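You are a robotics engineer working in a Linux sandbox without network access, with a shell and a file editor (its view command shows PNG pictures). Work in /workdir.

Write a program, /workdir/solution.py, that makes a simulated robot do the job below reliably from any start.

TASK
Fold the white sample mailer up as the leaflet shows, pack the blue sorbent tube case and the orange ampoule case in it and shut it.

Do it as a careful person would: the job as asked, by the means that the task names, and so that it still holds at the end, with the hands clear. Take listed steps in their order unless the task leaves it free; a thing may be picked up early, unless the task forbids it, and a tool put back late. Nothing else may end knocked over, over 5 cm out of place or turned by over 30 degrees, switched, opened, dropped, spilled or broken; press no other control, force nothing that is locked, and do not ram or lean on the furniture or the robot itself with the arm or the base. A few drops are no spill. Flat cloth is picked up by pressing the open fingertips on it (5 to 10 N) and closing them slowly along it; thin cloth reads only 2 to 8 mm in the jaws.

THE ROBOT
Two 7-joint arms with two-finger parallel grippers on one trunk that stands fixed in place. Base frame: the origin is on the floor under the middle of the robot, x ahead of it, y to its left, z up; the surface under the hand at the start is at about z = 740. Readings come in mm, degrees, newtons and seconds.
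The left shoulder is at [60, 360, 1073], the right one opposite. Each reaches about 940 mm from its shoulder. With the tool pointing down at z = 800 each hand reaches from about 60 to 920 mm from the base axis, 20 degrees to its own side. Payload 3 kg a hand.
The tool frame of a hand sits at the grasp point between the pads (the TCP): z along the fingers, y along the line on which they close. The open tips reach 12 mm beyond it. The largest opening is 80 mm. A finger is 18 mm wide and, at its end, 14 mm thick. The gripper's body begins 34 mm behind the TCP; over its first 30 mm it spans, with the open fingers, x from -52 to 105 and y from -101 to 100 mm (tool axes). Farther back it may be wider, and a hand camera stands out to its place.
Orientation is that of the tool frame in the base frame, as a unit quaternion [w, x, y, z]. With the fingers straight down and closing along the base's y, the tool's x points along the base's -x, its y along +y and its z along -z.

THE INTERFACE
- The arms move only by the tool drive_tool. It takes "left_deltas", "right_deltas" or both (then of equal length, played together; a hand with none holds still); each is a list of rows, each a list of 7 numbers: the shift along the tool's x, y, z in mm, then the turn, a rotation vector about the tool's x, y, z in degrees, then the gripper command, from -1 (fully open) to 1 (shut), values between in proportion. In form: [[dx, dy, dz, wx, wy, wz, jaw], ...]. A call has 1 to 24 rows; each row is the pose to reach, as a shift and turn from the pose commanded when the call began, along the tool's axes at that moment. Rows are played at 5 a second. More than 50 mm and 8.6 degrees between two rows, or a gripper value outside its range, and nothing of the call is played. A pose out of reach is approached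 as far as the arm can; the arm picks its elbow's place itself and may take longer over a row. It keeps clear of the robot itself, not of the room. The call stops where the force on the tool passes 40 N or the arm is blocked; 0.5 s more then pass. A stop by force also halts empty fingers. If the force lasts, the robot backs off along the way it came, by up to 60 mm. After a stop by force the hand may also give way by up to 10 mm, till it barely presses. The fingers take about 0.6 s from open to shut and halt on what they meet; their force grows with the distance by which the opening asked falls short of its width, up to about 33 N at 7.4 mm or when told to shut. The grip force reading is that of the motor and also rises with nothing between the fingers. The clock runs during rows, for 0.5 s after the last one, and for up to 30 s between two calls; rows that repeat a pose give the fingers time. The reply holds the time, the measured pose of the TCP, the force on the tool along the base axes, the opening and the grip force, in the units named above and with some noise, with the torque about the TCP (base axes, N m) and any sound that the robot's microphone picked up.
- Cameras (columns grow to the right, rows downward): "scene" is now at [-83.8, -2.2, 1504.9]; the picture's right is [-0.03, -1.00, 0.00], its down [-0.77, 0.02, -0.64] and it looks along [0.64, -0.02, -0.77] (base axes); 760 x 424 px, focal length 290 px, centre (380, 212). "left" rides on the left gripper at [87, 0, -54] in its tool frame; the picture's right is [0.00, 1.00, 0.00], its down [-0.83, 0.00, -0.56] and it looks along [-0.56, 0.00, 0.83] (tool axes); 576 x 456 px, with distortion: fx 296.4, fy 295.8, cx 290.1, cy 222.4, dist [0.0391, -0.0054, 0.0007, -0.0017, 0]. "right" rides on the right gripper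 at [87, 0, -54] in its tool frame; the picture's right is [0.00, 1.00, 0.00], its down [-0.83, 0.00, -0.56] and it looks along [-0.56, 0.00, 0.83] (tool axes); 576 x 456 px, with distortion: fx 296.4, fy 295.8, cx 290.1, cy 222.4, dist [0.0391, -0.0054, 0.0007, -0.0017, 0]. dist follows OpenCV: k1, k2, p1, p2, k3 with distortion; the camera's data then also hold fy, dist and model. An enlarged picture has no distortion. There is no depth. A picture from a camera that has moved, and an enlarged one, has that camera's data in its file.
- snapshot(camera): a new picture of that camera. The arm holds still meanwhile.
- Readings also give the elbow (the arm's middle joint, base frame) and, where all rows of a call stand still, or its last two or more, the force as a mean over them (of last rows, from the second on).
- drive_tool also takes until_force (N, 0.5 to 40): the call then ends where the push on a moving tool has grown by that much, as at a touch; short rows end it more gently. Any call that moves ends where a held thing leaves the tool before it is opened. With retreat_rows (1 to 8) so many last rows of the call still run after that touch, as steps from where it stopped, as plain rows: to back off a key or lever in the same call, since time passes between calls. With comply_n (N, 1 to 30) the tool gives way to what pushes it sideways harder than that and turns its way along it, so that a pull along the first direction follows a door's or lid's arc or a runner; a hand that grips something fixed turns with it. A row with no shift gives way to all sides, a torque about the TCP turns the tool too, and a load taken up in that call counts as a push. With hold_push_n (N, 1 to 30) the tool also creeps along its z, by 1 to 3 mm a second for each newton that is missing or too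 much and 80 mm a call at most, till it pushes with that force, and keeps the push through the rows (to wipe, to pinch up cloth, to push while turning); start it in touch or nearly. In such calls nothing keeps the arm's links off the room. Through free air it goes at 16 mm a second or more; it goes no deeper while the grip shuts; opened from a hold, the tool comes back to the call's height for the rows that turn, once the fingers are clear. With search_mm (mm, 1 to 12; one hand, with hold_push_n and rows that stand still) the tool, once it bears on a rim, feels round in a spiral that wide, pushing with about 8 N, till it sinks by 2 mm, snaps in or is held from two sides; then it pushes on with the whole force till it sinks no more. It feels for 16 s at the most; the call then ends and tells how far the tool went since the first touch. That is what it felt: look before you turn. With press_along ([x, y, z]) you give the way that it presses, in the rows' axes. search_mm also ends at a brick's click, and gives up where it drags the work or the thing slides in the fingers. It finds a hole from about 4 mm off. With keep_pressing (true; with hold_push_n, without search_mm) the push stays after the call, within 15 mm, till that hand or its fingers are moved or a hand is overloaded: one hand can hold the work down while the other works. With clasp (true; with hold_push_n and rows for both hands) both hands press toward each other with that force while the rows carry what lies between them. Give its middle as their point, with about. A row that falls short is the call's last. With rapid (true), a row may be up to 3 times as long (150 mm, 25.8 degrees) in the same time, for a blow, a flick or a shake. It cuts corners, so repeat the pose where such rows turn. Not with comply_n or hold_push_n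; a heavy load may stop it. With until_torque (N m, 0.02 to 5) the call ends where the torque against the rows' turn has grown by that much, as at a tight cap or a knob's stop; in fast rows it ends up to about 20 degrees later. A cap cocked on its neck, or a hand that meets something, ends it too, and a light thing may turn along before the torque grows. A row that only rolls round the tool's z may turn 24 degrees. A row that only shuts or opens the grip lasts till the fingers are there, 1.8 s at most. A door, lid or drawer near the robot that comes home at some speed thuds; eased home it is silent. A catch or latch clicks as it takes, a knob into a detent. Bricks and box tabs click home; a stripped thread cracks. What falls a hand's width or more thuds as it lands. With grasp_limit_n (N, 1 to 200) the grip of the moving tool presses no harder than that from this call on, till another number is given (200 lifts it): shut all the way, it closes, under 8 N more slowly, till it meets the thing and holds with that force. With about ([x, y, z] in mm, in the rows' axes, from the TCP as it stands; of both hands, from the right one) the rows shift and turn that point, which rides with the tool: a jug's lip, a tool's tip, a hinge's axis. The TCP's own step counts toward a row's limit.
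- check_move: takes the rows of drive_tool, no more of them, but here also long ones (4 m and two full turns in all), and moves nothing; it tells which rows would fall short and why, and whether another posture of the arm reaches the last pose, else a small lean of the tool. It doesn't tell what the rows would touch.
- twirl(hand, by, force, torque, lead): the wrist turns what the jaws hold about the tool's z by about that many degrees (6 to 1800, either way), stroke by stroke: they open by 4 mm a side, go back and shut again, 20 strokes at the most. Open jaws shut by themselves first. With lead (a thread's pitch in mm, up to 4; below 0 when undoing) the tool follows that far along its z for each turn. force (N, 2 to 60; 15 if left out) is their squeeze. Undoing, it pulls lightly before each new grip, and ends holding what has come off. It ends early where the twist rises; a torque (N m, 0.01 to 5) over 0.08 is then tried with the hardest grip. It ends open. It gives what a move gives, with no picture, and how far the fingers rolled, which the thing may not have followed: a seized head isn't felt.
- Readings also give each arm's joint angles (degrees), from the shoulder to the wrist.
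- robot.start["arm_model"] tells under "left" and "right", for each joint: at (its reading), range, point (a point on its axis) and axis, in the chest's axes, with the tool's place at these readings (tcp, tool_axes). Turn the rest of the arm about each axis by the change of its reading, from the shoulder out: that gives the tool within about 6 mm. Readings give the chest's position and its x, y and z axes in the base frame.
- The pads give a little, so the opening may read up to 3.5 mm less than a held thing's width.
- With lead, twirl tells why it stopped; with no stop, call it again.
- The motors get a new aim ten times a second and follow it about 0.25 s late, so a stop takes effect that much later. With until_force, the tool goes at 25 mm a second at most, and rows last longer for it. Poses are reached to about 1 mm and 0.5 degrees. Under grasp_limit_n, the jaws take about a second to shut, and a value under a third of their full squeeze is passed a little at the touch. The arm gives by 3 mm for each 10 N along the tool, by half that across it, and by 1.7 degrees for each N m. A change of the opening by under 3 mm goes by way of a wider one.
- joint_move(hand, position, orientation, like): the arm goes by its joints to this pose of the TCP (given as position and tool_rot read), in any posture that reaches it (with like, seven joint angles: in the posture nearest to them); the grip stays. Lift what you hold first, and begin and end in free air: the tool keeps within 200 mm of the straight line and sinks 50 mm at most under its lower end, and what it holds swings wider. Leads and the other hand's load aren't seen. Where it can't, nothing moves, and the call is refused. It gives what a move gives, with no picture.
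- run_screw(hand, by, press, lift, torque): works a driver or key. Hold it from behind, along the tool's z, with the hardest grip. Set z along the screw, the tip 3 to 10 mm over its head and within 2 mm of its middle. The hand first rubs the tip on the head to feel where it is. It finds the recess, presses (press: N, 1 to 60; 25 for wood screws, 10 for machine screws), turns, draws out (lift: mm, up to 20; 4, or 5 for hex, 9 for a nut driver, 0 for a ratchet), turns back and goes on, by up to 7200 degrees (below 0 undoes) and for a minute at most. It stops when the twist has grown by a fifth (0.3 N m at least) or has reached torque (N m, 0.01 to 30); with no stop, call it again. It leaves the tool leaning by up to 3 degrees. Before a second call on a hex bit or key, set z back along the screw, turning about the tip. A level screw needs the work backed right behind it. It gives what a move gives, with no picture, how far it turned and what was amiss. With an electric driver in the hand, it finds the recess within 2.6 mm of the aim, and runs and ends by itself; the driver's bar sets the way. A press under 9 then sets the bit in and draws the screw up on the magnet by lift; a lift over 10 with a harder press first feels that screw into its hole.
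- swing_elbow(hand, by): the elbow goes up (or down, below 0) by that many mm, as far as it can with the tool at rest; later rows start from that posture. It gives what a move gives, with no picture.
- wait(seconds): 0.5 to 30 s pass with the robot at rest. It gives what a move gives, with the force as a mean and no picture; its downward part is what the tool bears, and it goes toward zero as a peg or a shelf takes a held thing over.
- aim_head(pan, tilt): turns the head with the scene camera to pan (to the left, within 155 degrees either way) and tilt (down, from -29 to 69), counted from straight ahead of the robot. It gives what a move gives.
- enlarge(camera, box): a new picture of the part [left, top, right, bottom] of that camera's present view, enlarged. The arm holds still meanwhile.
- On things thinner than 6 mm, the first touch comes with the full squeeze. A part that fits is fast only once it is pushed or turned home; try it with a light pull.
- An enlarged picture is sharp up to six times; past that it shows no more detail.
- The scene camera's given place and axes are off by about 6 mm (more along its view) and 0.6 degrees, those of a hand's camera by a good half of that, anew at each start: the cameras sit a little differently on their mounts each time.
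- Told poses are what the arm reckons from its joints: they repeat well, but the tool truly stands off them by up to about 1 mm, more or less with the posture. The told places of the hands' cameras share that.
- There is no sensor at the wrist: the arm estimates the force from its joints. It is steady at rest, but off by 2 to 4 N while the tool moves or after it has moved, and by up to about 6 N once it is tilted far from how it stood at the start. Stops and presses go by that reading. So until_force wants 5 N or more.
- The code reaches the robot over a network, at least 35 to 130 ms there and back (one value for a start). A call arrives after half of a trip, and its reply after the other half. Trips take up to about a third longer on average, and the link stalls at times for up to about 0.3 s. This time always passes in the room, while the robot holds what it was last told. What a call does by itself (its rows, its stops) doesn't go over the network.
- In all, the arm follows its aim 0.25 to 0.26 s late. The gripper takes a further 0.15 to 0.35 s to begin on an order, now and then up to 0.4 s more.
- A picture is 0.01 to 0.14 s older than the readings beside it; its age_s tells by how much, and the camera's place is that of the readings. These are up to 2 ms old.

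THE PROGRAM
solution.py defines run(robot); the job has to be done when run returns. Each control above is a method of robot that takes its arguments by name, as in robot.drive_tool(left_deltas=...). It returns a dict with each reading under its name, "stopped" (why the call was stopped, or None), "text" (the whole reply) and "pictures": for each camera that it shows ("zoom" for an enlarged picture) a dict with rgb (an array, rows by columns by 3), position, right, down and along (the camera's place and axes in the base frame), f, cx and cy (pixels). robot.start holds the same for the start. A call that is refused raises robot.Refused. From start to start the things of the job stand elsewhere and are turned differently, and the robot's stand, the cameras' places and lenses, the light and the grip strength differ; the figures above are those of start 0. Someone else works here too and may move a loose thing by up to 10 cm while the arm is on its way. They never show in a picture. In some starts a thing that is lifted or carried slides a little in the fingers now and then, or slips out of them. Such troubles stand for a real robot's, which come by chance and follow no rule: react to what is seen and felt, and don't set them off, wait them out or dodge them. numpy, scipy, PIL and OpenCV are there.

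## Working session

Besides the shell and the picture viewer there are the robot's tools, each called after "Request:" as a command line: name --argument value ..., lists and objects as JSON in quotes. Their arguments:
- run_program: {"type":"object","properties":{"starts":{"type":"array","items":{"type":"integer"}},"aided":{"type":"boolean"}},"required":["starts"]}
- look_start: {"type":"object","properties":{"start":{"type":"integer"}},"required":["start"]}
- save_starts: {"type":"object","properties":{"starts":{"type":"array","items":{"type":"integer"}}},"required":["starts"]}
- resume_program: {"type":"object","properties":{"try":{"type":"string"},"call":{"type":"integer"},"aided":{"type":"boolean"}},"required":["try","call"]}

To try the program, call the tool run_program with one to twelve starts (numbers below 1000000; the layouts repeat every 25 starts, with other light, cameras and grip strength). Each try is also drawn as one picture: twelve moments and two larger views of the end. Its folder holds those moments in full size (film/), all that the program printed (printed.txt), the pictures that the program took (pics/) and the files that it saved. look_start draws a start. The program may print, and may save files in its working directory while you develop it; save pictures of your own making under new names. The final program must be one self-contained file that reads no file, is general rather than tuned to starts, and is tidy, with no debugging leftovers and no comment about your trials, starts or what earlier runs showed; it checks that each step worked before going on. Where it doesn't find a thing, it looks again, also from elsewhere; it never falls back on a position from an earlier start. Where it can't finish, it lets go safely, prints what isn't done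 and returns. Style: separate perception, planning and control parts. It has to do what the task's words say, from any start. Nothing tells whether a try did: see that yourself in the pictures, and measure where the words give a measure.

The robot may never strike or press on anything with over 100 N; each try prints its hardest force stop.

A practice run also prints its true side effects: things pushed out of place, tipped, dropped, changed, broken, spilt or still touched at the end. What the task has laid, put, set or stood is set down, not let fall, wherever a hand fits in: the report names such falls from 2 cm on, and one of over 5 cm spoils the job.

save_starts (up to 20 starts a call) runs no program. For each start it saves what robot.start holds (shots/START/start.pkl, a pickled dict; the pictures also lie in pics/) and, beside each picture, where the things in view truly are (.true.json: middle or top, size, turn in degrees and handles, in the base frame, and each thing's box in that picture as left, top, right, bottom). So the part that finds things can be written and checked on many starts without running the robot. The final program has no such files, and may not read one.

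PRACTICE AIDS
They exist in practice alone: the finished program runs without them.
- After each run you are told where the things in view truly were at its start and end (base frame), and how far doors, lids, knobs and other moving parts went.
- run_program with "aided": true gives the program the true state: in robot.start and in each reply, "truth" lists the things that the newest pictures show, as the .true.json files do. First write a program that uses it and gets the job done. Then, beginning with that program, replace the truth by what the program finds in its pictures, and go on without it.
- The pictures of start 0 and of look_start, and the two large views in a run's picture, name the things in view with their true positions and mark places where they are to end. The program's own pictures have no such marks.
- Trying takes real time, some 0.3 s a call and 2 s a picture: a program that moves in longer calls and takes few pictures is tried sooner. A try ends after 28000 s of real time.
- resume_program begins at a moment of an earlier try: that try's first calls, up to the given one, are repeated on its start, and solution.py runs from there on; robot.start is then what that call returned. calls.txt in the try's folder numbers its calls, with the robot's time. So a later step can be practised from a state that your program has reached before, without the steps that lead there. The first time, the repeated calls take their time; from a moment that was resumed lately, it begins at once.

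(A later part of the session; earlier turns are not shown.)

Request:
run_program --starts '[107,108,114,103,113,115,116,117,118,119,120,121]' --aided true

```text
start 107: the program ran to its end; ended at 971 s after 482 calls; force stops 2, the hardest at 40 N; side effects: none; picture: runs/063_start107/film.png
truly, at the start (base frame, mm): white sample mailer middle [647.0, -219.0, 741.0], turned -127.0 degrees; blue sorbent tube case middle [854.0, 98.0, 752.0], turned -101.0 degrees; white sample mailer inside top [651.0, -222.0, 743.0], turned -127.0 degrees; orange ampoule case middle [771.0, 114.0, 752.0], turned -101.0 degrees; grey post tray middle [812.0, 106.0, 744.0], turned -101.0 degrees; white sample mailer right front ear middle [513.0, -260.0, 741.0], turned to -0.0 degrees (shut 90.0, open 0.0); white sample mailer right outer wall middle [573.0, -317.0, 741.0], turned to -0.0 degrees (shut 90.0, open 0.0); white sample mailer right wall top middle [553.0, -344.0, 741.0], turned to 0.0 degrees (shut 90.0, open 0.0); white sample mailer front wall middle [581.0, -169.0, 741.0], turned to 0.0 degrees (shut 90.0, open 0.0); white sample mailer right inner wall middle [534.0, -369.0, 741.0], turned to 0.0 degrees (shut 90.0, open 0.0); white sample mailer left front ear middle [651.0, -79.0, 741.0], turned to -0.0 degrees (shut 90.0, open 0.0); white sample mailer left inner wall middle [761.0, -69.0, 741.0], turned to 0.0 degrees (shut 90.0, open 0.0); white sample mailer right back ear middle [644.0, -360.0, 741.0], turned to 0.0 degrees (shut 90.0, open 0.0); white sample mailer left wall top middle [742.0, -95.0, 741.0], turned to 0.0 degrees (shut 90.0, open 0.0); white sample mailer back wall middle [714.0, -270.0, 741.0], turned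 to -0.0 degrees (shut 90.0, open 0.0); white sample mailer left outer wall middle [722.0, -121.0, 741.0], turned to -0.0 degrees (shut 90.0, open 0.0)
truly, at the end (base frame, mm): white sample mailer middle [606.0, -183.0, 741.0], turned -89.0 degrees; blue sorbent tube case middle [610.0, -182.0, 751.0], turned -89.0 degrees; orange ampoule case middle [609.0, -182.0, 767.0], turned -89.0 degrees; white sample mailer right wall top middle [607.0, -273.0, 801.0], turned to 87.5 degrees (shut 90.0, open 0.0); white sample mailer right front ear middle [576.0, -273.0, 771.0], turned to 89.4 degrees (shut 90.0, open 0.0); white sample mailer right outer wall middle [607.0, -276.0, 771.0], turned to 89.5 degrees (shut 90.0, open 0.0); white sample mailer right inner wall middle [607.0, -269.0, 772.0], turned to 91.8 degrees (shut 90.0, open 0.0); white sample mailer right lid wing middle [612.0, -262.0, 777.0], turned to 96.8 degrees (shut 90.0, open 0.0); white sample mailer front wall middle [551.0, -183.0, 771.0], turned to 87.6 degrees (shut 90.0, open 0.0); white sample mailer tuck flap middle [557.0, -183.0, 770.0], turned to 83.4 degrees (shut 90.0, open 0.0); white sample mailer lid middle [611.0, -182.0, 798.0], turned to 95.6 degrees (shut 90.0, open 0.0)
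truly, parts that move: white sample mailer right front ear turns from 90 (shut) to 0 (open) degrees: -0 at the start, -9.7 to 150 on the way, 89.4 at the end; white sample mailer right outer wall turns from 90 (shut) to 0 (open) degrees: -0 at the start, -0.3 to 90.4 on the way, 89.5 at the end; white sample mailer right wall top turns from 90 (shut) to 0 (open) degrees: 0 at the start, -0.4 to 91.8 on the way, 87.5 at the end; white sample mailer front wall turns from 90 (shut) to 0 (open) degrees: 0 at the start, 0 to 141.1 on the way, 87.6 at the end; white sample mailer right inner wall turns from 90 (shut) to 0 (open) degrees: 0 at the start, 0 to 109.7 on the way, 91.8 at the end; white sample mailer left front ear turns from 90 (shut) to 0 (open) degrees: -0 at the start, -9.7 to 146.8 on the way, 89.4 at the end; white sample mailer left inner wall turns from 90 (shut) to 0 (open) degrees: 0 at the start, 0 to 107.4 on the way, 92.3 at the end; white sample mailer right back ear turns from 90 (shut) to 0 (open) degrees: 0 at the start, -35.6 to 144.9 on the way, 89.4 at the end
back wall: the right arm was stopped (stopped in row 2 (left hand): the force on the tool passed its limit at 40 N (the readings)
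back wall: the right arm was stopped (stopped in row 3 (left hand): the force on the tool passed its limit at 40 N (the readings)
[482] t=970 lid ok  F14 rt=88 rw=97 L=96 T=83
real 1146

start 108: the program ran to its end; ended at 975 s after 452 calls; force stops 1, the hardest at 40 N; side effects: none; picture: runs/063_start108/film.png
truly, at the start (base frame, mm): white sample mailer middle [468.0, -181.0, 741.0], turned -79.0 degrees; blue sorbent tube case middle [657.0, 95.0, 752.0], turned -132.0 degrees; white sample mailer inside top [472.0, -180.0, 743.0], turned -79.0 degrees; orange ampoule case middle [595.0, 152.0, 752.0], turned -132.0 degrees; grey post tray middle [626.0, 123.0, 744.0], turned -132.0 degrees; white sample mailer left inner wall middle [433.0, 4.0, 741.0], turned to 0.0 degrees (shut 90.0, open 0.0); white sample mailer back wall middle [550.0, -165.0, 741.0], turned to -0.0 degrees (shut 90.0, open 0.0); white sample mailer right outer wall middle [491.0, -302.0, 741.0], turned to -0.0 degrees (shut 90.0, open 0.0); white sample mailer left back ear middle [528.0, -54.0, 741.0], turned to 0.0 degrees (shut 90.0, open 0.0); white sample mailer left lid wing middle [612.0, -48.0, 741.0], turned to 0.0 degrees (shut 90.0, open 0.0); white sample mailer right back ear middle [570.0, -277.0, 741.0], turned to 0.0 degrees (shut 90.0, open 0.0); white sample mailer left wall top middle [439.0, -28.0, 741.0], turned to 0.0 degrees (shut 90.0, open 0.0); white sample mailer front wall middle [386.0, -197.0, 741.0], turned to -0.0 degrees (shut 90.0, open 0.0); white sample mailer right wall top middle [497.0, -334.0, 741.0], turned to 0.0 degrees (shut 90.0, open 0.0); white sample mailer right front ear middle [409.0, -308.0, 741.0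], turned to -0.0 degrees (shut 90.0, open 0.0); white sample mailer left outer wall middle [445.0, -60.0, 741.0], turned to -0.0 degrees (shut 90.0, open 0.0)
truly, at the end (base frame, mm): white sample mailer middle [578.0, -165.0, 741.0], turned -91.0 degrees; blue sorbent tube case middle [582.0, -167.0, 751.0], turned -91.0 degrees; white sample mailer inside top [582.0, -165.0, 743.0], turned -91.0 degrees; orange ampoule case middle [581.0, -168.0, 767.0], turned -91.0 degrees; white sample mailer right wall top middle [577.0, -255.0, 801.0], turned to 87.5 degrees (shut 90.0, open 0.0); white sample mailer right front ear middle [545.0, -254.0, 771.0], turned to 89.4 degrees (shut 90.0, open 0.0); white sample mailer right outer wall middle [577.0, -258.0, 771.0], turned to 89.5 degrees (shut 90.0, open 0.0); white sample mailer right inner wall middle [577.0, -251.0, 772.0], turned to 91.8 degrees (shut 90.0, open 0.0); white sample mailer right lid wing middle [582.0, -244.0, 777.0], turned to 97.1 degrees (shut 90.0, open 0.0); grey post tray middle [626.0, 123.0, 744.0], turned -132.0 degrees; white sample mailer lid middle [582.0, -165.0, 798.0], turned to 95.0 degrees (shut 90.0, open 0.0); white sample mailer front wall middle [523.0, -164.0, 771.0], turned to 87.5 degrees (shut 90.0, open 0.0); white sample mailer tuck flap middle [529.0, -164.0, 770.0], turned to 84.0 degrees (shut 90.0, open 0.0)
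truly, parts that move: white sample mailer left inner wall turns from 90 (shut) to 0 (open) degrees: 0 at the start, 0 to 108.5 on the way, 92.8 at the end; white sample mailer back wall turns from 90 (shut) to 0 (open) degrees: -0 at the start, -0 to 149.9 on the way, 86.8 at the end; white sample mailer right outer wall turns from 90 (shut) to 0 (open) degrees: -0 at the start, -0.4 to 90.4 on the way, 89.5 at the end; white sample mailer left back ear turns from 90 (shut) to 0 (open) degrees: 0 at the start, -35.6 to 145.1 on the way, 89.4 at the end; white sample mailer left lid wing turns from 90 (shut) to 0 (open) degrees: 0 at the start, -0.3 to 172 on the way, 98 at the end; white sample mailer right back ear turns from 90 (shut) to 0 (open) degrees: 0 at the start, -35.6 to 145.5 on the way, 89.4 at the end; white sample mailer left wall top turns from 90 (shut) to 0 (open) degrees: 0 at the start, 0 to 99.1 on the way, 86.5 at the end; white sample mailer front wall turns from 90 (shut) to 0 (open) degrees: -0 at the start, -0 to 140.9 on the way, 87.5 at the end
[452] t=974 lid ok  F15 rt=88 L=95 T=84
real 1175

start 114: the program ran to its end; ended at 907 s after 423 calls; force stops 0; side effects: none; picture: runs/063_start114/film.png
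truly, at the start (base frame, mm): white sample mailer middle [552.0, -309.0, 741.0], turned -110.0 degrees; blue sorbent tube case middle [606.0, 127.0, 752.0], turned 73.0 degrees; white sample mailer inside top [556.0, -311.0, 743.0], turned -110.0 degrees; orange ampoule case middle [687.0, 103.0, 752.0], turned 73.0 degrees; white sample mailer right outer wall middle [509.0, -425.0, 741.0], turned to -0.0 degrees (shut 90.0, open 0.0); white sample mailer back wall middle [630.0, -338.0, 741.0], turned to -0.0 degrees (shut 90.0, open 0.0); white sample mailer front wall middle [474.0, -281.0, 741.0], turned to 0.0 degrees (shut 90.0, open 0.0); white sample mailer right back ear middle [590.0, -444.0, 741.0], turned to 0.0 degrees (shut 90.0, open 0.0); white sample mailer right front ear middle [436.0, -388.0, 741.0], turned to -0.0 degrees (shut 90.0, open 0.0); white sample mailer right wall top middle [498.0, -456.0, 741.0], turned to 0.0 degrees (shut 90.0, open 0.0); white sample mailer right inner wall middle [487.0, -486.0, 741.0], turned to 0.0 degrees (shut 90.0, open 0.0); white sample mailer left outer wall middle [594.0, -194.0, 741.0], turned to -0.0 degrees (shut 90.0, open 0.0); white sample mailer lid middle [707.0, -366.0, 741.0], turned to -0.0 degrees (shut 90.0, open 0.0); white sample mailer right lid wing middle [672.0, -464.0, 741.0], turned to 0.0 degrees (shut 90.0, open 0.0); white sample mailer left back ear middle [668.0, -231.0, 741.0], turned to 0.0 degrees (shut 90.0, open 0.0); white sample mailer left front ear middle [514.0, -174.0, 741.0], turned to -0.0 degrees (shut 90.0, open 0.0)
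truly, at the end (base frame, mm): white sample mailer middle [580.0, -142.0, 741.0], turned -90.0 degrees; blue sorbent tube case middle [584.0, -141.0, 751.0], turned 90.0 degrees; white sample mailer inside top [584.0, -142.0, 743.0], turned -90.0 degrees; orange ampoule case middle [584.0, -141.0, 767.0], turned 90.0 degrees; white sample mailer right wall top middle [580.0, -232.0, 801.0], turned to 88.6 degrees (shut 90.0, open 0.0); white sample mailer right front ear middle [548.0, -232.0, 771.0], turned to 89.4 degrees (shut 90.0, open 0.0); white sample mailer right outer wall middle [580.0, -235.0, 771.0], turned to 89.5 degrees (shut 90.0, open 0.0); white sample mailer right inner wall middle [580.0, -228.0, 772.0], turned to 90.7 degrees (shut 90.0, open 0.0); white sample mailer right lid wing middle [584.0, -221.0, 777.0], turned to 96.8 degrees (shut 90.0, open 0.0); grey post tray middle [646.0, 115.0, 744.0], turned 73.0 degrees; white sample mailer front wall middle [524.0, -142.0, 771.0], turned to 87.6 degrees (shut 90.0, open 0.0); white sample mailer lid middle [584.0, -142.0, 799.0], turned to 94.8 degrees (shut 90.0, open 0.0); white sample mailer tuck flap middle [530.0, -142.0, 771.0], turned to 84.2 degrees (shut 90.0, open 0.0)
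truly, parts that move: white sample mailer right outer wall turns from 90 (shut) to 0 (open) degrees: -0 at the start, -0.2 to 90.5 on the way, 89.5 at the end; white sample mailer back wall turns from 90 (shut) to 0 (open) degrees: -0 at the start, -0 to 149.1 on the way, 83.9 at the end; white sample mailer front wall turns from 90 (shut) to 0 (open) degrees: 0 at the start, 0 to 140.6 on the way, 87.6 at the end; white sample mailer right back ear turns from 90 (shut) to 0 (open) degrees: 0 at the start, -32.2 to 143.1 on the way, 89.4 at the end; white sample mailer right front ear turns from 90 (shut) to 0 (open) degrees: -0 at the start, -8.7 to 150.3 on the way, 89.4 at the end; white sample mailer right wall top turns from 90 (shut) to 0 (open) degrees: 0 at the start, -0.6 to 89.2 on the way, 88.6 at the end; white sample mailer right inner wall turns from 90 (shut) to 0 (open) degrees: 0 at the start, 0 to 107.3 on the way, 90.7 at the end; white sample mailer left outer wall turns from 90 (shut) to 0 (open) degrees: -0 at the start, -0 to 90.4 on the way, 89.5 at the end
[423] t=907 lid ok  F19 L=95 rw=97 T=84
real 1100

start 103: the program ran to its end; ended at 887 s after 420 calls; force stops 0; side effects: none; picture: runs/063_start103/film.png
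truly, at the start (base frame, mm): white sample mailer middle [459.0, -218.0, 741.0], turned -77.0 degrees; blue sorbent tube case middle [623.0, 193.0, 752.0], turned 58.0 degrees; white sample mailer inside top [463.0, -217.0, 743.0], turned -77.0 degrees; orange ampoule case middle [695.0, 149.0, 752.0], turned 58.0 degrees; white sample mailer right back ear middle [564.0, -310.0, 741.0], turned to 0.0 degrees (shut 90.0, open 0.0); white sample mailer right lid wing middle [644.0, -282.0, 741.0], turned to 0.0 degrees (shut 90.0, open 0.0); white sample mailer back wall middle [540.0, -199.0, 741.0], turned to -0.0 degrees (shut 90.0, open 0.0); grey post tray middle [659.0, 171.0, 744.0], turned 58.0 degrees; white sample mailer lid middle [620.0, -181.0, 741.0], turned to -0.0 degrees (shut 90.0, open 0.0); white sample mailer right outer wall middle [486.0, -338.0, 741.0], turned to -0.0 degrees (shut 90.0, open 0.0); white sample mailer right wall top middle [493.0, -370.0, 741.0], turned to 0.0 degrees (shut 90.0, open 0.0); white sample mailer tuck flap middle [696.0, -164.0, 741.0], turned to -0.0 degrees (shut 90.0, open 0.0); white sample mailer right inner wall middle [500.0, -401.0, 741.0], turned to 0.0 degrees (shut 90.0, open 0.0); white sample mailer left lid wing middle [598.0, -80.0, 741.0], turned to 0.0 degrees (shut 90.0, open 0.0); white sample mailer left back ear middle [514.0, -89.0, 741.0], turned to 0.0 degrees (shut 90.0, open 0.0); white sample mailer right front ear middle [404.0, -347.0, 741.0], turned to -0.0 degrees (shut 90.0, open 0.0)
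truly, at the end (base frame, mm): white sample mailer middle [558.0, -164.0, 741.0], turned -91.0 degrees; blue sorbent tube case middle [561.0, -166.0, 751.0], turned 89.0 degrees; orange ampoule case middle [561.0, -165.0, 767.0], turned 88.0 degrees; white sample mailer right wall top middle [556.0, -254.0, 801.0], turned to 88.5 degrees (shut 90.0, open 0.0); white sample mailer right front ear middle [525.0, -254.0, 771.0], turned to 89.4 degrees (shut 90.0, open 0.0); white sample mailer right outer wall middle [556.0, -258.0, 771.0], turned to 89.5 degrees (shut 90.0, open 0.0); white sample mailer right inner wall middle [556.0, -251.0, 772.0], turned to 90.8 degrees (shut 90.0, open 0.0); white sample mailer right lid wing middle [560.0, -243.0, 778.0], turned to 97.8 degrees (shut 90.0, open 0.0); grey post tray middle [659.0, 171.0, 744.0], turned 58.0 degrees; white sample mailer lid middle [562.0, -164.0, 799.0], turned to 94.0 degrees (shut 90.0, open 0.0); white sample mailer front wall middle [503.0, -163.0, 771.0], turned to 87.8 degrees (shut 90.0, open 0.0); white sample mailer tuck flap middle [508.0, -163.0, 772.0], turned to 85.1 degrees (shut 90.0, open 0.0)
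truly, parts that move: white sample mailer right back ear turns from 90 (shut) to 0 (open) degrees: 0 at the start, -31.4 to 143.8 on the way, 89.4 at the end; white sample mailer right lid wing turns from 90 (shut) to 0 (open) degrees: 0 at the start, -0.2 to 172 on the way, 97.8 at the end; white sample mailer back wall turns from 90 (shut) to 0 (open) degrees: -0 at the start, -0 to 148.9 on the way, 87.1 at the end; white sample mailer lid turns from 90 (shut) to 0 (open) degrees: -0 at the start, -104.7 to 94 on the way, 94 at the end; white sample mailer right outer wall turns from 90 (shut) to 0 (open) degrees: -0 at the start, -0.3 to 90.4 on the way, 89.5 at the end; white sample mailer right wall top turns from 90 (shut) to 0 (open) degrees: 0 at the start, -0.6 to 89.3 on the way, 88.5 at the end; white sample mailer tuck flap turns from 90 (shut) to 0 (open) degrees: -0 at the start, -0 to 108.9 on the way, 85.1 at the end; white sample mailer right inner wall turns from 90 (shut) to 0 (open) degrees: 0 at the start, 0 to 111.9 on the way, 90.8 at the end
[420] t=886 lid ok  F20 L=94 T=85
real 1079

start 113: the program ran to its end; ended at 893 s after 415 calls; force stops 0; side effects: none; picture: runs/063_start113/film.png
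truly, at the start (base frame, mm): white sample mailer middle [537.0, -208.0, 741.0], turned -105.0 degrees; blue sorbent tube case middle [836.0, 170.0, 752.0], turned -98.0 degrees; white sample mailer inside top [541.0, -209.0, 743.0], turned -105.0 degrees; orange ampoule case middle [752.0, 182.0, 752.0], turned -98.0 degrees; white sample mailer right outer wall middle [505.0, -327.0, 741.0], turned to -0.0 degrees (shut 90.0, open 0.0); white sample mailer right front ear middle [428.0, -297.0, 741.0], turned to -0.0 degrees (shut 90.0, open 0.0); white sample mailer right wall top middle [497.0, -359.0, 741.0], turned to 0.0 degrees (shut 90.0, open 0.0); white sample mailer right inner wall middle [489.0, -390.0, 741.0], turned to 0.0 degrees (shut 90.0, open 0.0); white sample mailer right back ear middle [587.0, -339.0, 741.0], turned to 0.0 degrees (shut 90.0, open 0.0); white sample mailer front wall middle [456.0, -187.0, 741.0], turned to 0.0 degrees (shut 90.0, open 0.0); white sample mailer back wall middle [618.0, -230.0, 741.0], turned to -0.0 degrees (shut 90.0, open 0.0); white sample mailer right lid wing middle [671.0, -351.0, 741.0], turned to 0.0 degrees (shut 90.0, open 0.0); white sample mailer lid middle [697.0, -250.0, 741.0], turned to -0.0 degrees (shut 90.0, open 0.0); white sample mailer left front ear middle [486.0, -77.0, 741.0], turned to -0.0 degrees (shut 90.0, open 0.0); white sample mailer left outer wall middle [568.0, -89.0, 741.0], turned to -0.0 degrees (shut 90.0, open 0.0); white sample mailer left back ear middle [645.0, -119.0, 741.0], turned to 0.0 degrees (shut 90.0, open 0.0)
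truly, at the end (base frame, mm): white sample mailer middle [600.0, -185.0, 741.0], turned -89.0 degrees; blue sorbent tube case middle [604.0, -182.0, 751.0], turned -89.0 degrees; orange ampoule case middle [603.0, -183.0, 767.0], turned -87.0 degrees; white sample mailer right wall top middle [602.0, -275.0, 801.0], turned to 87.0 degrees (shut 90.0, open 0.0); white sample mailer right front ear middle [570.0, -276.0, 771.0], turned to 89.4 degrees (shut 90.0, open 0.0); white sample mailer right outer wall middle [602.0, -279.0, 771.0], turned to 89.5 degrees (shut 90.0, open 0.0); white sample mailer right inner wall middle [602.0, -272.0, 772.0], turned to 92.3 degrees (shut 90.0, open 0.0); white sample mailer right lid wing middle [606.0, -264.0, 777.0], turned to 98.0 degrees (shut 90.0, open 0.0); white sample mailer front wall middle [545.0, -186.0, 771.0], turned to 87.6 degrees (shut 90.0, open 0.0); white sample mailer tuck flap middle [551.0, -186.0, 771.0], turned to 84.4 degrees (shut 90.0, open 0.0); white sample mailer lid middle [605.0, -185.0, 799.0], turned to 94.7 degrees (shut 90.0, open 0.0)
truly, parts that move: white sample mailer right outer wall turns from 90 (shut) to 0 (open) degrees: -0 at the start, -0.1 to 90.4 on the way, 89.5 at the end; white sample mailer right front ear turns from 90 (shut) to 0 (open) degrees: -0 at the start, -10.3 to 148.5 on the way, 89.4 at the end; white sample mailer right wall top turns from 90 (shut) to 0 (open) degrees: 0 at the start, -0.5 to 89.5 on the way, 87 at the end; white sample mailer right inner wall turns from 90 (shut) to 0 (open) degrees: 0 at the start, 0 to 111.2 on the way, 92.3 at the end; white sample mailer right back ear turns from 90 (shut) to 0 (open) degrees: 0 at the start, -31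 to 144.5 on the way, 89.4 at the end; white sample mailer front wall turns from 90 (shut) to 0 (open) degrees: 0 at the start, 0 to 141.3 on the way, 87.6 at the end; white sample mailer back wall turns from 90 (shut) to 0 (open) degrees: -0 at the start, -0.1 to 148.9 on the way, 87 at the end; white sample mailer right lid wing turns from 90 (shut) to 0 (open) degrees: 0 at the start, -0.1 to 172 on the way, 98 at the end
[415] t=892 lid ok  F17 rt=87 ri=92 L=95 T=84
real 1117

start 115: the program ran to its end; ended at 866 s after 414 calls; force stops 0; side effects: none; picture: runs/063_start115/film.png
truly, at the start (base frame, mm): white sample mailer middle [525.0, -219.0, 741.0], turned -87.0 degrees; blue sorbent tube case middle [715.0, 107.0, 752.0], turned -98.0 degrees; white sample mailer inside top [529.0, -218.0, 743.0], turned -87.0 degrees; orange ampoule case middle [631.0, 120.0, 752.0], turned -98.0 degrees; white sample mailer right front ear middle [449.0, -336.0, 741.0], turned to -0.0 degrees (shut 90.0, open 0.0); white sample mailer right outer wall middle [532.0, -342.0, 741.0], turned to -0.0 degrees (shut 90.0, open 0.0); white sample mailer right wall top middle [533.0, -374.0, 741.0], turned to 0.0 degrees (shut 90.0, open 0.0); white sample mailer right inner wall middle [535.0, -407.0, 741.0], turned to 0.0 degrees (shut 90.0, open 0.0); white sample mailer front wall middle [442.0, -223.0, 741.0], turned to 0.0 degrees (shut 90.0, open 0.0); white sample mailer right back ear middle [613.0, -328.0, 741.0], turned to 0.0 degrees (shut 90.0, open 0.0); grey post tray middle [673.0, 113.0, 744.0], turned -98.0 degrees; white sample mailer back wall middle [609.0, -214.0, 741.0], turned to -0.0 degrees (shut 90.0, open 0.0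); white sample mailer right lid wing middle [696.0, -314.0, 741.0], turned to 0.0 degrees (shut 90.0, open 0.0); white sample mailer left front ear middle [438.0, -109.0, 741.0], turned to -0.0 degrees (shut 90.0, open 0.0); white sample mailer lid middle [691.0, -210.0, 741.0], turned to -0.0 degrees (shut 90.0, open 0.0); white sample mailer left outer wall middle [519.0, -96.0, 741.0], turned to -0.0 degrees (shut 90.0, open 0.0)
truly, at the end (base frame, mm): white sample mailer middle [569.0, -226.0, 741.0], turned -96.0 degrees; blue sorbent tube case middle [574.0, -224.0, 751.0], turned -96.0 degrees; orange ampoule case middle [573.0, -224.0, 767.0], turned -97.0 degrees; white sample mailer right wall top middle [560.0, -316.0, 801.0], turned to 88.0 degrees (shut 90.0, open 0.0); white sample mailer right front ear middle [529.0, -312.0, 771.0], turned to 89.4 degrees (shut 90.0, open 0.0); white sample mailer right outer wall middle [560.0, -319.0, 771.0], turned to 89.5 degrees (shut 90.0, open 0.0); white sample mailer right inner wall middle [561.0, -312.0, 772.0], turned to 91.3 degrees (shut 90.0, open 0.0); white sample mailer right lid wing middle [565.0, -305.0, 777.0], turned to 96.9 degrees (shut 90.0, open 0.0); white sample mailer lid middle [573.0, -226.0, 799.0], turned to 94.0 degrees (shut 90.0, open 0.0); white sample mailer front wall middle [514.0, -220.0, 771.0], turned to 87.6 degrees (shut 90.0, open 0.0); white sample mailer tuck flap middle [520.0, -221.0, 771.0], turned to 85.1 degrees (shut 90.0, open 0.0); white sample mailer back wall middle [624.0, -232.0, 771.0], turned to 87.8 degrees (shut 90.0, open 0.0); grey post tray middle [673.0, 113.0, 744.0], turned -98.0 degrees; white sample mailer left wall top middle [579.0, -136.0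, 801.0], turned to 87.8 degrees (shut 90.0, open 0.0)
truly, parts that move: white sample mailer right front ear turns from 90 (shut) to 0 (open) degrees: -0 at the start, -8.8 to 150.6 on the way, 89.4 at the end; white sample mailer right outer wall turns from 90 (shut) to 0 (open) degrees: -0 at the start, -0.2 to 90.4 on the way, 89.5 at the end; white sample mailer right wall top turns from 90 (shut) to 0 (open) degrees: 0 at the start, -0.5 to 95.8 on the way, 88 at the end; white sample mailer right inner wall turns from 90 (shut) to 0 (open) degrees: 0 at the start, 0 to 109.5 on the way, 91.3 at the end; white sample mailer front wall turns from 90 (shut) to 0 (open) degrees: 0 at the start, 0 to 140.7 on the way, 87.6 at the end; white sample mailer right back ear turns from 90 (shut) to 0 (open) degrees: 0 at the start, -31.8 to 145 on the way, 89.4 at the end; white sample mailer back wall turns from 90 (shut) to 0 (open) degrees: -0 at the start, -0 to 149 on the way, 87.8 at the end; white sample mailer right lid wing turns from 90 (shut) to 0 (open) degrees: 0 at the start, -0.6 to 172 on the way, 96.9 at the end
[414] t=866 lid ok  F15 B=88 rw=97 L=94 lt=88 T=85
real 1070

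start 116: the program ran to its end; ended at 864 s after 414 calls; force stops 0; side effects: none; picture: runs/063_start116/film.png
truly, at the start (base frame, mm): white sample mailer middle [607.0, -187.0, 741.0], turned 161.0 degrees; blue sorbent tube case middle [688.0, 91.0, 752.0], turned -83.0 degrees; white sample mailer inside top [605.0, -191.0, 743.0], turned 161.0 degrees; orange ampoule case middle [604.0, 81.0, 752.0], turned -83.0 degrees; grey post tray middle [646.0, 86.0, 744.0], turned -83.0 degrees; white sample mailer lid middle [553.0, -343.0, 741.0], turned to -0.0 degrees (shut 90.0, open 0.0); white sample mailer back wall middle [580.0, -266.0, 741.0], turned to -0.0 degrees (shut 90.0, open 0.0); white sample mailer left lid wing middle [651.0, -377.0, 741.0], turned to 0.0 degrees (shut 90.0, open 0.0); white sample mailer left back ear middle [688.0, -301.0, 741.0], turned to 0.0 degrees (shut 90.0, open 0.0); white sample mailer tuck flap middle [528.0, -417.0, 741.0], turned to -0.0 degrees (shut 90.0, open 0.0); white sample mailer right lid wing middle [455.0, -311.0, 741.0], turned to 0.0 degrees (shut 90.0, open 0.0); white sample mailer right back ear middle [473.0, -228.0, 741.0], turned to 0.0 degrees (shut 90.0, open 0.0); white sample mailer left outer wall middle [723.0, -226.0, 741.0], turned to -0.0 degrees (shut 90.0, open 0.0); white sample mailer left wall top middle [754.0, -237.0, 741.0], turned to 0.0 degrees (shut 90.0, open 0.0); white sample mailer left inner wall middle [785.0, -247.0, 741.0], turned to 0.0 degrees (shut 90.0, open 0.0); white sample mailer right outer wall middle [490.0, -147.0, 741.0], turned to -0.0 degrees (shut 90.0, open 0.0)
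truly, at the end (base frame, mm): white sample mailer middle [580.0, -143.0, 741.0], turned -91.0 degrees; blue sorbent tube case middle [582.0, -142.0, 751.0], turned -91.0 degrees; orange ampoule case middle [581.0, -141.0, 767.0], turned -91.0 degrees; white sample mailer right wall top middle [578.0, -233.0, 801.0], turned to 87.8 degrees (shut 90.0, open 0.0); white sample mailer right front ear middle [546.0, -232.0, 771.0], turned to 89.4 degrees (shut 90.0, open 0.0); white sample mailer right outer wall middle [578.0, -236.0, 771.0], turned to 89.5 degrees (shut 90.0, open 0.0); white sample mailer right inner wall middle [578.0, -229.0, 772.0], turned to 91.5 degrees (shut 90.0, open 0.0); white sample mailer right lid wing middle [582.0, -222.0, 777.0], turned to 97.8 degrees (shut 90.0, open 0.0); grey post tray middle [646.0, 86.0, 744.0], turned -83.0 degrees; white sample mailer lid middle [584.0, -143.0, 799.0], turned to 94.1 degrees (shut 90.0, open 0.0); white sample mailer front wall middle [525.0, -142.0, 771.0], turned to 87.8 degrees (shut 90.0, open 0.0); white sample mailer tuck flap middle [530.0, -142.0, 771.0], turned to 85.0 degrees (shut 90.0, open 0.0)
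truly, parts that move: white sample mailer lid turns from 90 (shut) to 0 (open) degrees: -0 at the start, -105.2 to 94.1 on the way, 94.1 at the end; white sample mailer back wall turns from 90 (shut) to 0 (open) degrees: -0 at the start, -0 to 148.8 on the way, 86.6 at the end; white sample mailer left lid wing turns from 90 (shut) to 0 (open) degrees: 0 at the start, -0.3 to 172 on the way, 97.5 at the end; white sample mailer left back ear turns from 90 (shut) to 0 (open) degrees: 0 at the start, -30.7 to 144.9 on the way, 89.4 at the end; white sample mailer tuck flap turns from 90 (shut) to 0 (open) degrees: -0 at the start, -0 to 109.4 on the way, 85 at the end; white sample mailer right lid wing turns from 90 (shut) to 0 (open) degrees: 0 at the start, -0.4 to 172 on the way, 97.8 at the end; white sample mailer right back ear turns from 90 (shut) to 0 (open) degrees: 0 at the start, -30.7 to 142.9 on the way, 89.4 at the end; white sample mailer left outer wall turns from 90 (shut) to 0 (open) degrees: -0 at the start, -0 to 90.4 on the way, 89.5 at the end
[414] t=863 lid ok  F22 L=94 T=85 rt=88
real 1053

start 117: the program ran to its end; ended at 1022 s after 470 calls; force stops 2, the hardest at 42 N; side effects: none; picture: runs/063_start117/film.png
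truly, at the start (base frame, mm): white sample mailer middle [765.0, -27.0, 741.0], turned 90.0 degrees; blue sorbent tube case middle [621.0, 294.0, 752.0], turned -8.0 degrees; white sample mailer inside top [761.0, -27.0, 743.0], turned 90.0 degrees; orange ampoule case middle [609.0, 211.0, 752.0], turned -8.0 degrees; white sample mailer left lid wing middle [599.0, -131.0, 741.0], turned to 0.0 degrees (shut 90.0, open 0.0); white sample mailer left back ear middle [683.0, -140.0, 741.0], turned to 0.0 degrees (shut 90.0, open 0.0); white sample mailer lid middle [600.0, -27.0, 741.0], turned to -0.0 degrees (shut 90.0, open 0.0); white sample mailer tuck flap middle [521.0, -27.0, 741.0], turned to -0.0 degrees (shut 90.0, open 0.0); grey post tray middle [615.0, 252.0, 744.0], turned -8.0 degrees; white sample mailer back wall middle [681.0, -27.0, 741.0], turned to -0.0 degrees (shut 90.0, open 0.0); white sample mailer left outer wall middle [765.0, -150.0, 741.0], turned to -0.0 degrees (shut 90.0, open 0.0); white sample mailer left wall top middle [765.0, -183.0, 741.0], turned to 0.0 degrees (shut 90.0, open 0.0); white sample mailer left inner wall middle [765.0, -215.0, 741.0], turned to 0.0 degrees (shut 90.0, open 0.0); white sample mailer right lid wing middle [599.0, 77.0, 741.0], turned to 0.0 degrees (shut 90.0, open 0.0); white sample mailer right back ear middle [683.0, 87.0, 741.0], turned to 0.0 degrees (shut 90.0, open 0.0); white sample mailer right inner wall middle [765.0, 161.0, 741.0], turned to 0.0 degrees (shut 90.0, open 0.0)
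truly, at the end (base frame, mm): white sample mailer middle [591.0, -187.0, 741.0], turned -96.0 degrees; blue sorbent tube case middle [595.0, -184.0, 751.0], turned -96.0 degrees; orange ampoule case middle [595.0, -183.0, 767.0], turned -96.0 degrees; white sample mailer right wall top middle [582.0, -276.0, 801.0], turned to 88.2 degrees (shut 90.0, open 0.0); grey post tray middle [615.0, 252.0, 744.0], turned -8.0 degrees; white sample mailer right front ear middle [550.0, -273.0, 771.0], turned to 89.5 degrees (shut 90.0, open 0.0); white sample mailer right outer wall middle [581.0, -280.0, 771.0], turned to 89.5 degrees (shut 90.0, open 0.0); white sample mailer right inner wall middle [582.0, -273.0, 772.0], turned to 91.1 degrees (shut 90.0, open 0.0); white sample mailer right lid wing middle [583.0, -266.0, 777.0], turned to 96.1 degrees (shut 90.0, open 0.0); white sample mailer right back ear middle [611.0, -279.0, 769.0], turned to 89.5 degrees (shut 90.0, open 0.0); white sample mailer lid middle [591.0, -187.0, 799.0], turned to 90.6 degrees (shut 90.0, open 0.0); white sample mailer front wall middle [536.0, -181.0, 771.0], turned to 87.6 degrees (shut 90.0, open 0.0); white sample mailer tuck flap middle [539.0, -182.0, 771.0], turned to 88.9 degrees (shut 90.0, open 0.0); white sample mailer back wall middle [644.0, -192.0, 771.0], turned to 91.3 degrees (shut 90.0, open 0.0)
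truly, parts that move: white sample mailer left lid wing turns from 90 (shut) to 0 (open) degrees: 0 at the start, -0.4 to 172 on the way, 96.1 at the end; white sample mailer left back ear turns from 90 (shut) to 0 (open) degrees: 0 at the start, -31.9 to 145.7 on the way, 89.5 at the end; white sample mailer lid turns from 90 (shut) to 0 (open) degrees: -0 at the start, -104.9 to 90.6 on the way, 90.6 at the end; white sample mailer tuck flap turns from 90 (shut) to 0 (open) degrees: -0 at the start, -0 to 123.7 on the way, 88.9 at the end; white sample mailer back wall turns from 90 (shut) to 0 (open) degrees: -0 at the start, -0 to 149 on the way, 91.3 at the end; white sample mailer left outer wall turns from 90 (shut) to 0 (open) degrees: -0 at the start, -0 to 90.4 on the way, 89.5 at the end; white sample mailer left wall top turns from 90 (shut) to 0 (open) degrees: 0 at the start, 0 to 98.9 on the way, 87.4 at the end; white sample mailer left inner wall turns from 90 (shut) to 0 (open) degrees: 0 at the start, 0 to 98.1 on the way, 91.9 at the end
back wall: the right arm was stopped (stopped in row 7 (left hand): the force on the tool passed its limit at 40 N (the readings)
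[389] below blue none
lid: the right arm was stopped (stopped in row 8 (right hand): the force on the tool passed its limit at 42 N (the reading)
[441] t=946 lid no BAD F19 B=84 L=-64 T=64 lbe=90 lt=87
[470] t=1021 lid ok  F11 rw=96 B=91 L=91 T=89
real 1309

start 118: the program ran to its end; ended at 935 s after 445 calls; force stops 1, the hardest at 40 N; side effects: none; picture: runs/063_start118/film.png
truly, at the start (base frame, mm): white sample mailer middle [619.0, -254.0, 741.0], turned -34.0 degrees; blue sorbent tube case middle [744.0, 225.0, 752.0], turned -34.0 degrees; white sample mailer inside top [621.0, -251.0, 743.0], turned -34.0 degrees; orange ampoule case middle [696.0, 156.0, 752.0], turned -34.0 degrees; grey post tray middle [720.0, 191.0, 744.0], turned -34.0 degrees; white sample mailer front wall middle [573.0, -324.0, 741.0], turned to 0.0 degrees (shut 90.0, open 0.0); white sample mailer left front ear middle [479.0, -260.0, 741.0], turned to -0.0 degrees (shut 90.0, open 0.0); white sample mailer left outer wall middle [517.0, -186.0, 741.0], turned to -0.0 degrees (shut 90.0, open 0.0); white sample mailer back wall middle [666.0, -185.0, 741.0], turned to -0.0 degrees (shut 90.0, open 0.0); white sample mailer left wall top middle [490.0, -168.0, 741.0], turned to 0.0 degrees (shut 90.0, open 0.0); white sample mailer left back ear middle [570.0, -123.0, 741.0], turned to 0.0 degrees (shut 90.0, open 0.0); white sample mailer right front ear middle [668.0, -386.0, 741.0], turned to -0.0 degrees (shut 90.0, open 0.0); white sample mailer right outer wall middle [721.0, -323.0, 741.0], turned to -0.0 degrees (shut 90.0, open 0.0); white sample mailer left inner wall middle [463.0, -150.0, 741.0], turned to 0.0 degrees (shut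 90.0, open 0.0); white sample mailer right back ear middle [759.0, -249.0, 741.0], turned to 0.0 degrees (shut 90.0, open 0.0); white sample mailer right wall top middle [749.0, -341.0, 741.0], turned to 0.0 degrees (shut 90.0, open 0.0)
truly, at the end (base frame, mm): white sample mailer middle [600.0, -179.0, 741.0], turned -92.0 degrees; blue sorbent tube case middle [604.0, -178.0, 751.0], turned -92.0 degrees; orange ampoule case middle [603.0, -177.0, 767.0], turned -93.0 degrees; white sample mailer right wall top middle [598.0, -269.0, 801.0], turned to 88.2 degrees (shut 90.0, open 0.0); white sample mailer right front ear middle [566.0, -268.0, 771.0], turned to 89.4 degrees (shut 90.0, open 0.0); white sample mailer right outer wall middle [597.0, -273.0, 771.0], turned to 89.5 degrees (shut 90.0, open 0.0); white sample mailer right inner wall middle [598.0, -265.0, 772.0], turned to 91.1 degrees (shut 90.0, open 0.0); white sample mailer right lid wing middle [600.0, -258.0, 777.0], turned to 98.0 degrees (shut 90.0, open 0.0); white sample mailer front wall middle [545.0, -177.0, 771.0], turned to 87.5 degrees (shut 90.0, open 0.0); white sample mailer lid middle [602.0, -179.0, 798.0], turned to 92.6 degrees (shut 90.0, open 0.0); white sample mailer tuck flap middle [549.0, -178.0, 770.0], turned to 86.8 degrees (shut 90.0, open 0.0); grey post tray middle [720.0, 191.0, 744.0], turned -34.0 degrees
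truly, parts that move: white sample mailer front wall turns from 90 (shut) to 0 (open) degrees: 0 at the start, 0 to 140.9 on the way, 87.5 at the end; white sample mailer left front ear turns from 90 (shut) to 0 (open) degrees: -0 at the start, -9.2 to 146.2 on the way, 89.4 at the end; white sample mailer left outer wall turns from 90 (shut) to 0 (open) degrees: -0 at the start, -0 to 90.4 on the way, 89.5 at the end; white sample mailer back wall turns from 90 (shut) to 0 (open) degrees: -0 at the start, -0 to 149.8 on the way, 89.1 at the end; white sample mailer left wall top turns from 90 (shut) to 0 (open) degrees: 0 at the start, 0 to 98.7 on the way, 87.4 at the end; white sample mailer left back ear turns from 90 (shut) to 0 (open) degrees: 0 at the start, -35.1 to 144.9 on the way, 89.5 at the end; white sample mailer right front ear turns from 90 (shut) to 0 (open) degrees: -0 at the start, -9.2 to 151.3 on the way, 89.4 at the end; white sample mailer right outer wall turns from 90 (shut) to 0 (open) degrees: -0 at the start, -0.1 to 90.4 on the way, 89.5 at the end
back wall: the right arm was stopped (stopped in row 4 (left hand): the force on the tool passed its limit at 40 N (the readings)
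[445] t=935 lid ok  F12 L=93 T=87
real 1208

start 119: the program ran to its end; ended at 872 s after 410 calls; force stops 0; side effects: none; picture: runs/063_start119/film.png
truly, at the start (base frame, mm): white sample mailer middle [693.0, -111.0, 741.0], turned 126.0 degrees; blue sorbent tube case middle [621.0, 149.0, 752.0], turned 166.0 degrees; white sample mailer inside top [690.0, -114.0, 743.0], turned 126.0 degrees; orange ampoule case middle [642.0, 230.0, 752.0], turned 166.0 degrees; white sample mailer right lid wing middle [498.0, -124.0, 741.0], turned to 0.0 degrees (shut 90.0, open 0.0); white sample mailer lid middle [559.0, -208.0, 741.0], turned to -0.0 degrees (shut 90.0, open 0.0); white sample mailer tuck flap middle [495.0, -253.0, 741.0], turned to -0.0 degrees (shut 90.0, open 0.0); white sample mailer right back ear middle [561.0, -67.0, 741.0], turned to 0.0 degrees (shut 90.0, open 0.0); grey post tray middle [632.0, 190.0, 744.0], turned 166.0 degrees; white sample mailer back wall middle [625.0, -160.0, 741.0], turned to -0.0 degrees (shut 90.0, open 0.0); white sample mailer left lid wing middle [619.0, -292.0, 741.0], turned to 0.0 degrees (shut 90.0, open 0.0); white sample mailer right outer wall middle [622.0, -11.0, 741.0], turned to -0.0 degrees (shut 90.0, open 0.0); white sample mailer right wall top middle [603.0, 15.0, 741.0], turned to 0.0 degrees (shut 90.0, open 0.0); white sample mailer left back ear middle [693.0, -252.0, 741.0], turned to 0.0 degrees (shut 90.0, open 0.0); white sample mailer right inner wall middle [584.0, 42.0, 741.0], turned to 0.0 degrees (shut 90.0, open 0.0); white sample mailer right front ear middle [694.0, 29.0, 741.0], turned to -0.0 degrees (shut 90.0, open 0.0)
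truly, at the end (base frame, mm): white sample mailer middle [597.0, -187.0, 741.0], turned -91.0 degrees; blue sorbent tube case middle [602.0, -188.0, 751.0], turned 89.0 degrees; orange ampoule case middle [599.0, -189.0, 767.0], turned 89.0 degrees; white sample mailer right wall top middle [595.0, -277.0, 801.0], turned to 87.2 degrees (shut 90.0, open 0.0); white sample mailer right front ear middle [564.0, -276.0, 771.0], turned to 89.4 degrees (shut 90.0, open 0.0); white sample mailer right outer wall middle [595.0, -280.0, 771.0], turned to 89.5 degrees (shut 90.0, open 0.0); white sample mailer right inner wall middle [595.0, -273.0, 772.0], turned to 92.1 degrees (shut 90.0, open 0.0); white sample mailer right lid wing middle [600.0, -266.0, 777.0], turned to 97.7 degrees (shut 90.0, open 0.0); grey post tray middle [632.0, 190.0, 744.0], turned 166.0 degrees; white sample mailer right back ear middle [627.0, -278.0, 771.0], turned to 89.4 degrees (shut 90.0, open 0.0); white sample mailer front wall middle [542.0, -186.0, 771.0], turned to 87.8 degrees (shut 90.0, open 0.0); white sample mailer tuck flap middle [548.0, -186.0, 771.0], turned to 84.5 degrees (shut 90.0, open 0.0); white sample mailer lid middle [602.0, -187.0, 799.0], turned to 94.6 degrees (shut 90.0, open 0.0)
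truly, parts that move: white sample mailer right lid wing turns from 90 (shut) to 0 (open) degrees: 0 at the start, -0.3 to 172 on the way, 97.7 at the end; white sample mailer lid turns from 90 (shut) to 0 (open) degrees: -0 at the start, -105 to 94.6 on the way, 94.6 at the end; white sample mailer tuck flap turns from 90 (shut) to 0 (open) degrees: -0 at the start, -0 to 109.4 on the way, 84.5 at the end; white sample mailer right back ear turns from 90 (shut) to 0 (open) degrees: 0 at the start, -28.3 to 144.5 on the way, 89.4 at the end; white sample mailer back wall turns from 90 (shut) to 0 (open) degrees: -0 at the start, -0 to 148.3 on the way, 86.7 at the end; white sample mailer left lid wing turns from 90 (shut) to 0 (open) degrees: 0 at the start, -0.2 to 172 on the way, 97.7 at the end; white sample mailer right outer wall turns from 90 (shut) to 0 (open) degrees: -0 at the start, -0.2 to 90.4 on the way, 89.5 at the end; white sample mailer right wall top turns from 90 (shut) to 0 (open) degrees: 0 at the start, -0.5 to 91.1 on the way, 87.2 at the end
[410] t=871 lid ok  F15 L=95 T=84 ri=92 rt=87
real 1152

start 120: the program ran to its end; ended at 944 s after 446 calls; force stops 0; side effects: none; picture: runs/063_start120/film.png
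truly, at the start (base frame, mm): white sample mailer middle [624.0, -288.0, 741.0], turned -122.0 degrees; blue sorbent tube case middle [645.0, 141.0, 752.0], turned 48.0 degrees; white sample mailer inside top [627.0, -290.0, 743.0], turned -122.0 degrees; orange ampoule case middle [707.0, 84.0, 752.0], turned 48.0 degrees; white sample mailer right outer wall middle [559.0, -392.0, 741.0], turned to -0.0 degrees (shut 90.0, open 0.0); white sample mailer right wall top middle [541.0, -420.0, 741.0], turned to 0.0 degrees (shut 90.0, open 0.0); white sample mailer right front ear middle [494.0, -341.0, 741.0], turned to -0.0 degrees (shut 90.0, open 0.0); white sample mailer right inner wall middle [524.0, -447.0, 741.0], turned to 0.0 degrees (shut 90.0, open 0.0); white sample mailer right back ear middle [634.0, -427.0, 741.0], turned to 0.0 degrees (shut 90.0, open 0.0); grey post tray middle [676.0, 112.0, 744.0], turned 48.0 degrees; white sample mailer front wall middle [553.0, -244.0, 741.0], turned to 0.0 degrees (shut 90.0, open 0.0); white sample mailer back wall middle [695.0, -332.0, 741.0], turned to -0.0 degrees (shut 90.0, open 0.0); white sample mailer right lid wing middle [710.0, -463.0, 741.0], turned to 0.0 degrees (shut 90.0, open 0.0); white sample mailer lid middle [764.0, -375.0, 741.0], turned to -0.0 degrees (shut 90.0, open 0.0); white sample mailer left outer wall middle [689.0, -183.0, 741.0], turned to -0.0 degrees (shut 90.0, open 0.0); white sample mailer left front ear middle [614.0, -148.0, 741.0], turned to -0.0 degrees (shut 90.0, open 0.0)
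truly, at the end (base frame, mm): white sample mailer middle [578.0, -142.0, 741.0], turned -91.0 degrees; blue sorbent tube case middle [583.0, -144.0, 751.0], turned 89.0 degrees; white sample mailer inside top [582.0, -142.0, 743.0], turned -91.0 degrees; orange ampoule case middle [583.0, -144.0, 767.0], turned 90.0 degrees; white sample mailer right wall top middle [577.0, -232.0, 801.0], turned to 87.8 degrees (shut 90.0, open 0.0); white sample mailer right front ear middle [546.0, -231.0, 770.0], turned to 89.4 degrees (shut 90.0, open 0.0); white sample mailer right outer wall middle [577.0, -235.0, 771.0], turned to 89.5 degrees (shut 90.0, open 0.0); white sample mailer right inner wall middle [577.0, -228.0, 772.0], turned to 91.5 degrees (shut 90.0, open 0.0); white sample mailer right lid wing middle [582.0, -221.0, 778.0], turned to 97.8 degrees (shut 90.0, open 0.0); white sample mailer lid middle [583.0, -142.0, 799.0], turned to 94.7 degrees (shut 90.0, open 0.0); white sample mailer front wall middle [523.0, -141.0, 771.0], turned to 87.8 degrees (shut 90.0, open 0.0); grey post tray middle [676.0, 112.0, 744.0], turned 48.0 degrees; white sample mailer tuck flap middle [529.0, -141.0, 771.0], turned to 84.3 degrees (shut 90.0, open 0.0)
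truly, parts that move: white sample mailer right outer wall turns from 90 (shut) to 0 (open) degrees: -0 at the start, -0.3 to 90.4 on the way, 89.5 at the end; white sample mailer right wall top turns from 90 (shut) to 0 (open) degrees: 0 at the start, -0.5 to 90.6 on the way, 87.8 at the end; white sample mailer right front ear turns from 90 (shut) to 0 (open) degrees: -0 at the start, -10.8 to 149.6 on the way, 89.4 at the end; white sample mailer right inner wall turns from 90 (shut) to 0 (open) degrees: 0 at the start, 0 to 108.1 on the way, 91.5 at the end; white sample mailer right back ear turns from 90 (shut) to 0 (open) degrees: 0 at the start, -36.5 to 144.2 on the way, 89.4 at the end; white sample mailer front wall turns from 90 (shut) to 0 (open) degrees: 0 at the start, 0 to 141.6 on the way, 87.8 at the end; white sample mailer back wall turns from 90 (shut) to 0 (open) degrees: -0 at the start, -0 to 150.1 on the way, 86.4 at the end; white sample mailer right lid wing turns from 90 (shut) to 0 (open) degrees: 0 at the start, -0.3 to 172 on the way, 97.8 at the end
[446] t=944 lid ok  F16 rt=88 L=95 T=84
real 1223

start 121: the program ran to its end; ended at 869 s after 412 calls; force stops 0; side effects: none; picture: runs/063_start121/film.png
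truly, at the start (base frame, mm): white sample mailer middle [697.0, -268.0, 741.0], turned 148.0 degrees; blue sorbent tube case middle [807.0, 69.0, 752.0], turned -114.0 degrees; white sample mailer inside top [695.0, -272.0, 743.0], turned 148.0 degrees; orange ampoule case middle [730.0, 103.0, 752.0], turned -114.0 degrees; white sample mailer right lid wing middle [520.0, -353.0, 741.0], turned to 0.0 degrees (shut 90.0, open 0.0); white sample mailer right back ear middle [557.0, -277.0, 741.0], turned to 0.0 degrees (shut 90.0, open 0.0); white sample mailer lid middle [608.0, -408.0, 741.0], turned to -0.0 degrees (shut 90.0, open 0.0); white sample mailer tuck flap middle [566.0, -474.0, 741.0], turned to -0.0 degrees (shut 90.0, open 0.0); white sample mailer back wall middle [652.0, -339.0, 741.0], turned to -0.0 degrees (shut 90.0, open 0.0); white sample mailer right wall top middle [565.0, -185.0, 741.0], turned to 0.0 degrees (shut 90.0, open 0.0); white sample mailer right inner wall middle [538.0, -168.0, 741.0], turned to 0.0 degrees (shut 90.0, open 0.0); white sample mailer right outer wall middle [593.0, -203.0, 741.0], turned to -0.0 degrees (shut 90.0, open 0.0); grey post tray middle [769.0, 86.0, 744.0], turned -114.0 degrees; white sample mailer left lid wing middle [695.0, -464.0, 741.0], turned to 0.0 degrees (shut 90.0, open 0.0); white sample mailer right front ear middle [645.0, -138.0, 741.0], turned to -0.0 degrees (shut 90.0, open 0.0); white sample mailer left back ear middle [749.0, -399.0, 741.0], turned to 0.0 degrees (shut 90.0, open 0.0)
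truly, at the end (base frame, mm): white sample mailer middle [606.0, -208.0, 741.0], turned -91.0 degrees; blue sorbent tube case middle [610.0, -206.0, 751.0], turned -91.0 degrees; white sample mailer inside top [610.0, -208.0, 743.0], turned -91.0 degrees; orange ampoule case middle [609.0, -205.0, 767.0], turned -91.0 degrees; white sample mailer right wall top middle [605.0, -298.0, 801.0], turned to 88.9 degrees (shut 90.0, open 0.0); white sample mailer right front ear middle [573.0, -297.0, 770.0], turned to 89.4 degrees (shut 90.0, open 0.0); white sample mailer right outer wall middle [605.0, -301.0, 771.0], turned to 89.5 degrees (shut 90.0, open 0.0); white sample mailer right inner wall middle [605.0, -294.0, 772.0], turned to 90.4 degrees (shut 90.0, open 0.0); white sample mailer right lid wing middle [610.0, -287.0, 777.0], turned to 97.7 degrees (shut 90.0, open 0.0); white sample mailer front wall middle [550.0, -207.0, 771.0], turned to 87.8 degrees (shut 90.0, open 0.0); white sample mailer tuck flap middle [557.0, -207.0, 771.0], turned to 83.8 degrees (shut 90.0, open 0.0); white sample mailer lid middle [611.0, -208.0, 799.0], turned to 95.2 degrees (shut 90.0, open 0.0); white sample mailer back wall middle [661.0, -208.0, 771.0], turned to 86.6 degrees (shut 90.0, open 0.0)
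truly, parts that move: white sample mailer right lid wing turns from 90 (shut) to 0 (open) degrees: 0 at the start, -0.5 to 172 on the way, 97.7 at the end; white sample mailer right back ear turns from 90 (shut) to 0 (open) degrees: 0 at the start, -29.7 to 143.1 on the way, 89.4 at the end; white sample mailer lid turns from 90 (shut) to 0 (open) degrees: -0 at the start, -104.7 to 95.2 on the way, 95.2 at the end; white sample mailer tuck flap turns from 90 (shut) to 0 (open) degrees: -0 at the start, -0 to 108.5 on the way, 83.8 at the end; white sample mailer back wall turns from 90 (shut) to 0 (open) degrees: -0 at the start, -0 to 148.6 on the way, 86.6 at the end; white sample mailer right wall top turns from 90 (shut) to 0 (open) degrees: 0 at the start, -0.5 to 91.4 on the way, 88.9 at the end; white sample mailer right inner wall turns from 90 (shut) to 0 (open) degrees: 0 at the start, 0 to 107.1 on the way, 90.4 at the end; white sample mailer right outer wall turns from 90 (shut) to 0 (open) degrees: -0 at the start, -0.1 to 90.4 on the way, 89.5 at the end
[412] t=869 lid ok  F15 B=87 L=95 T=84
real 1087
```

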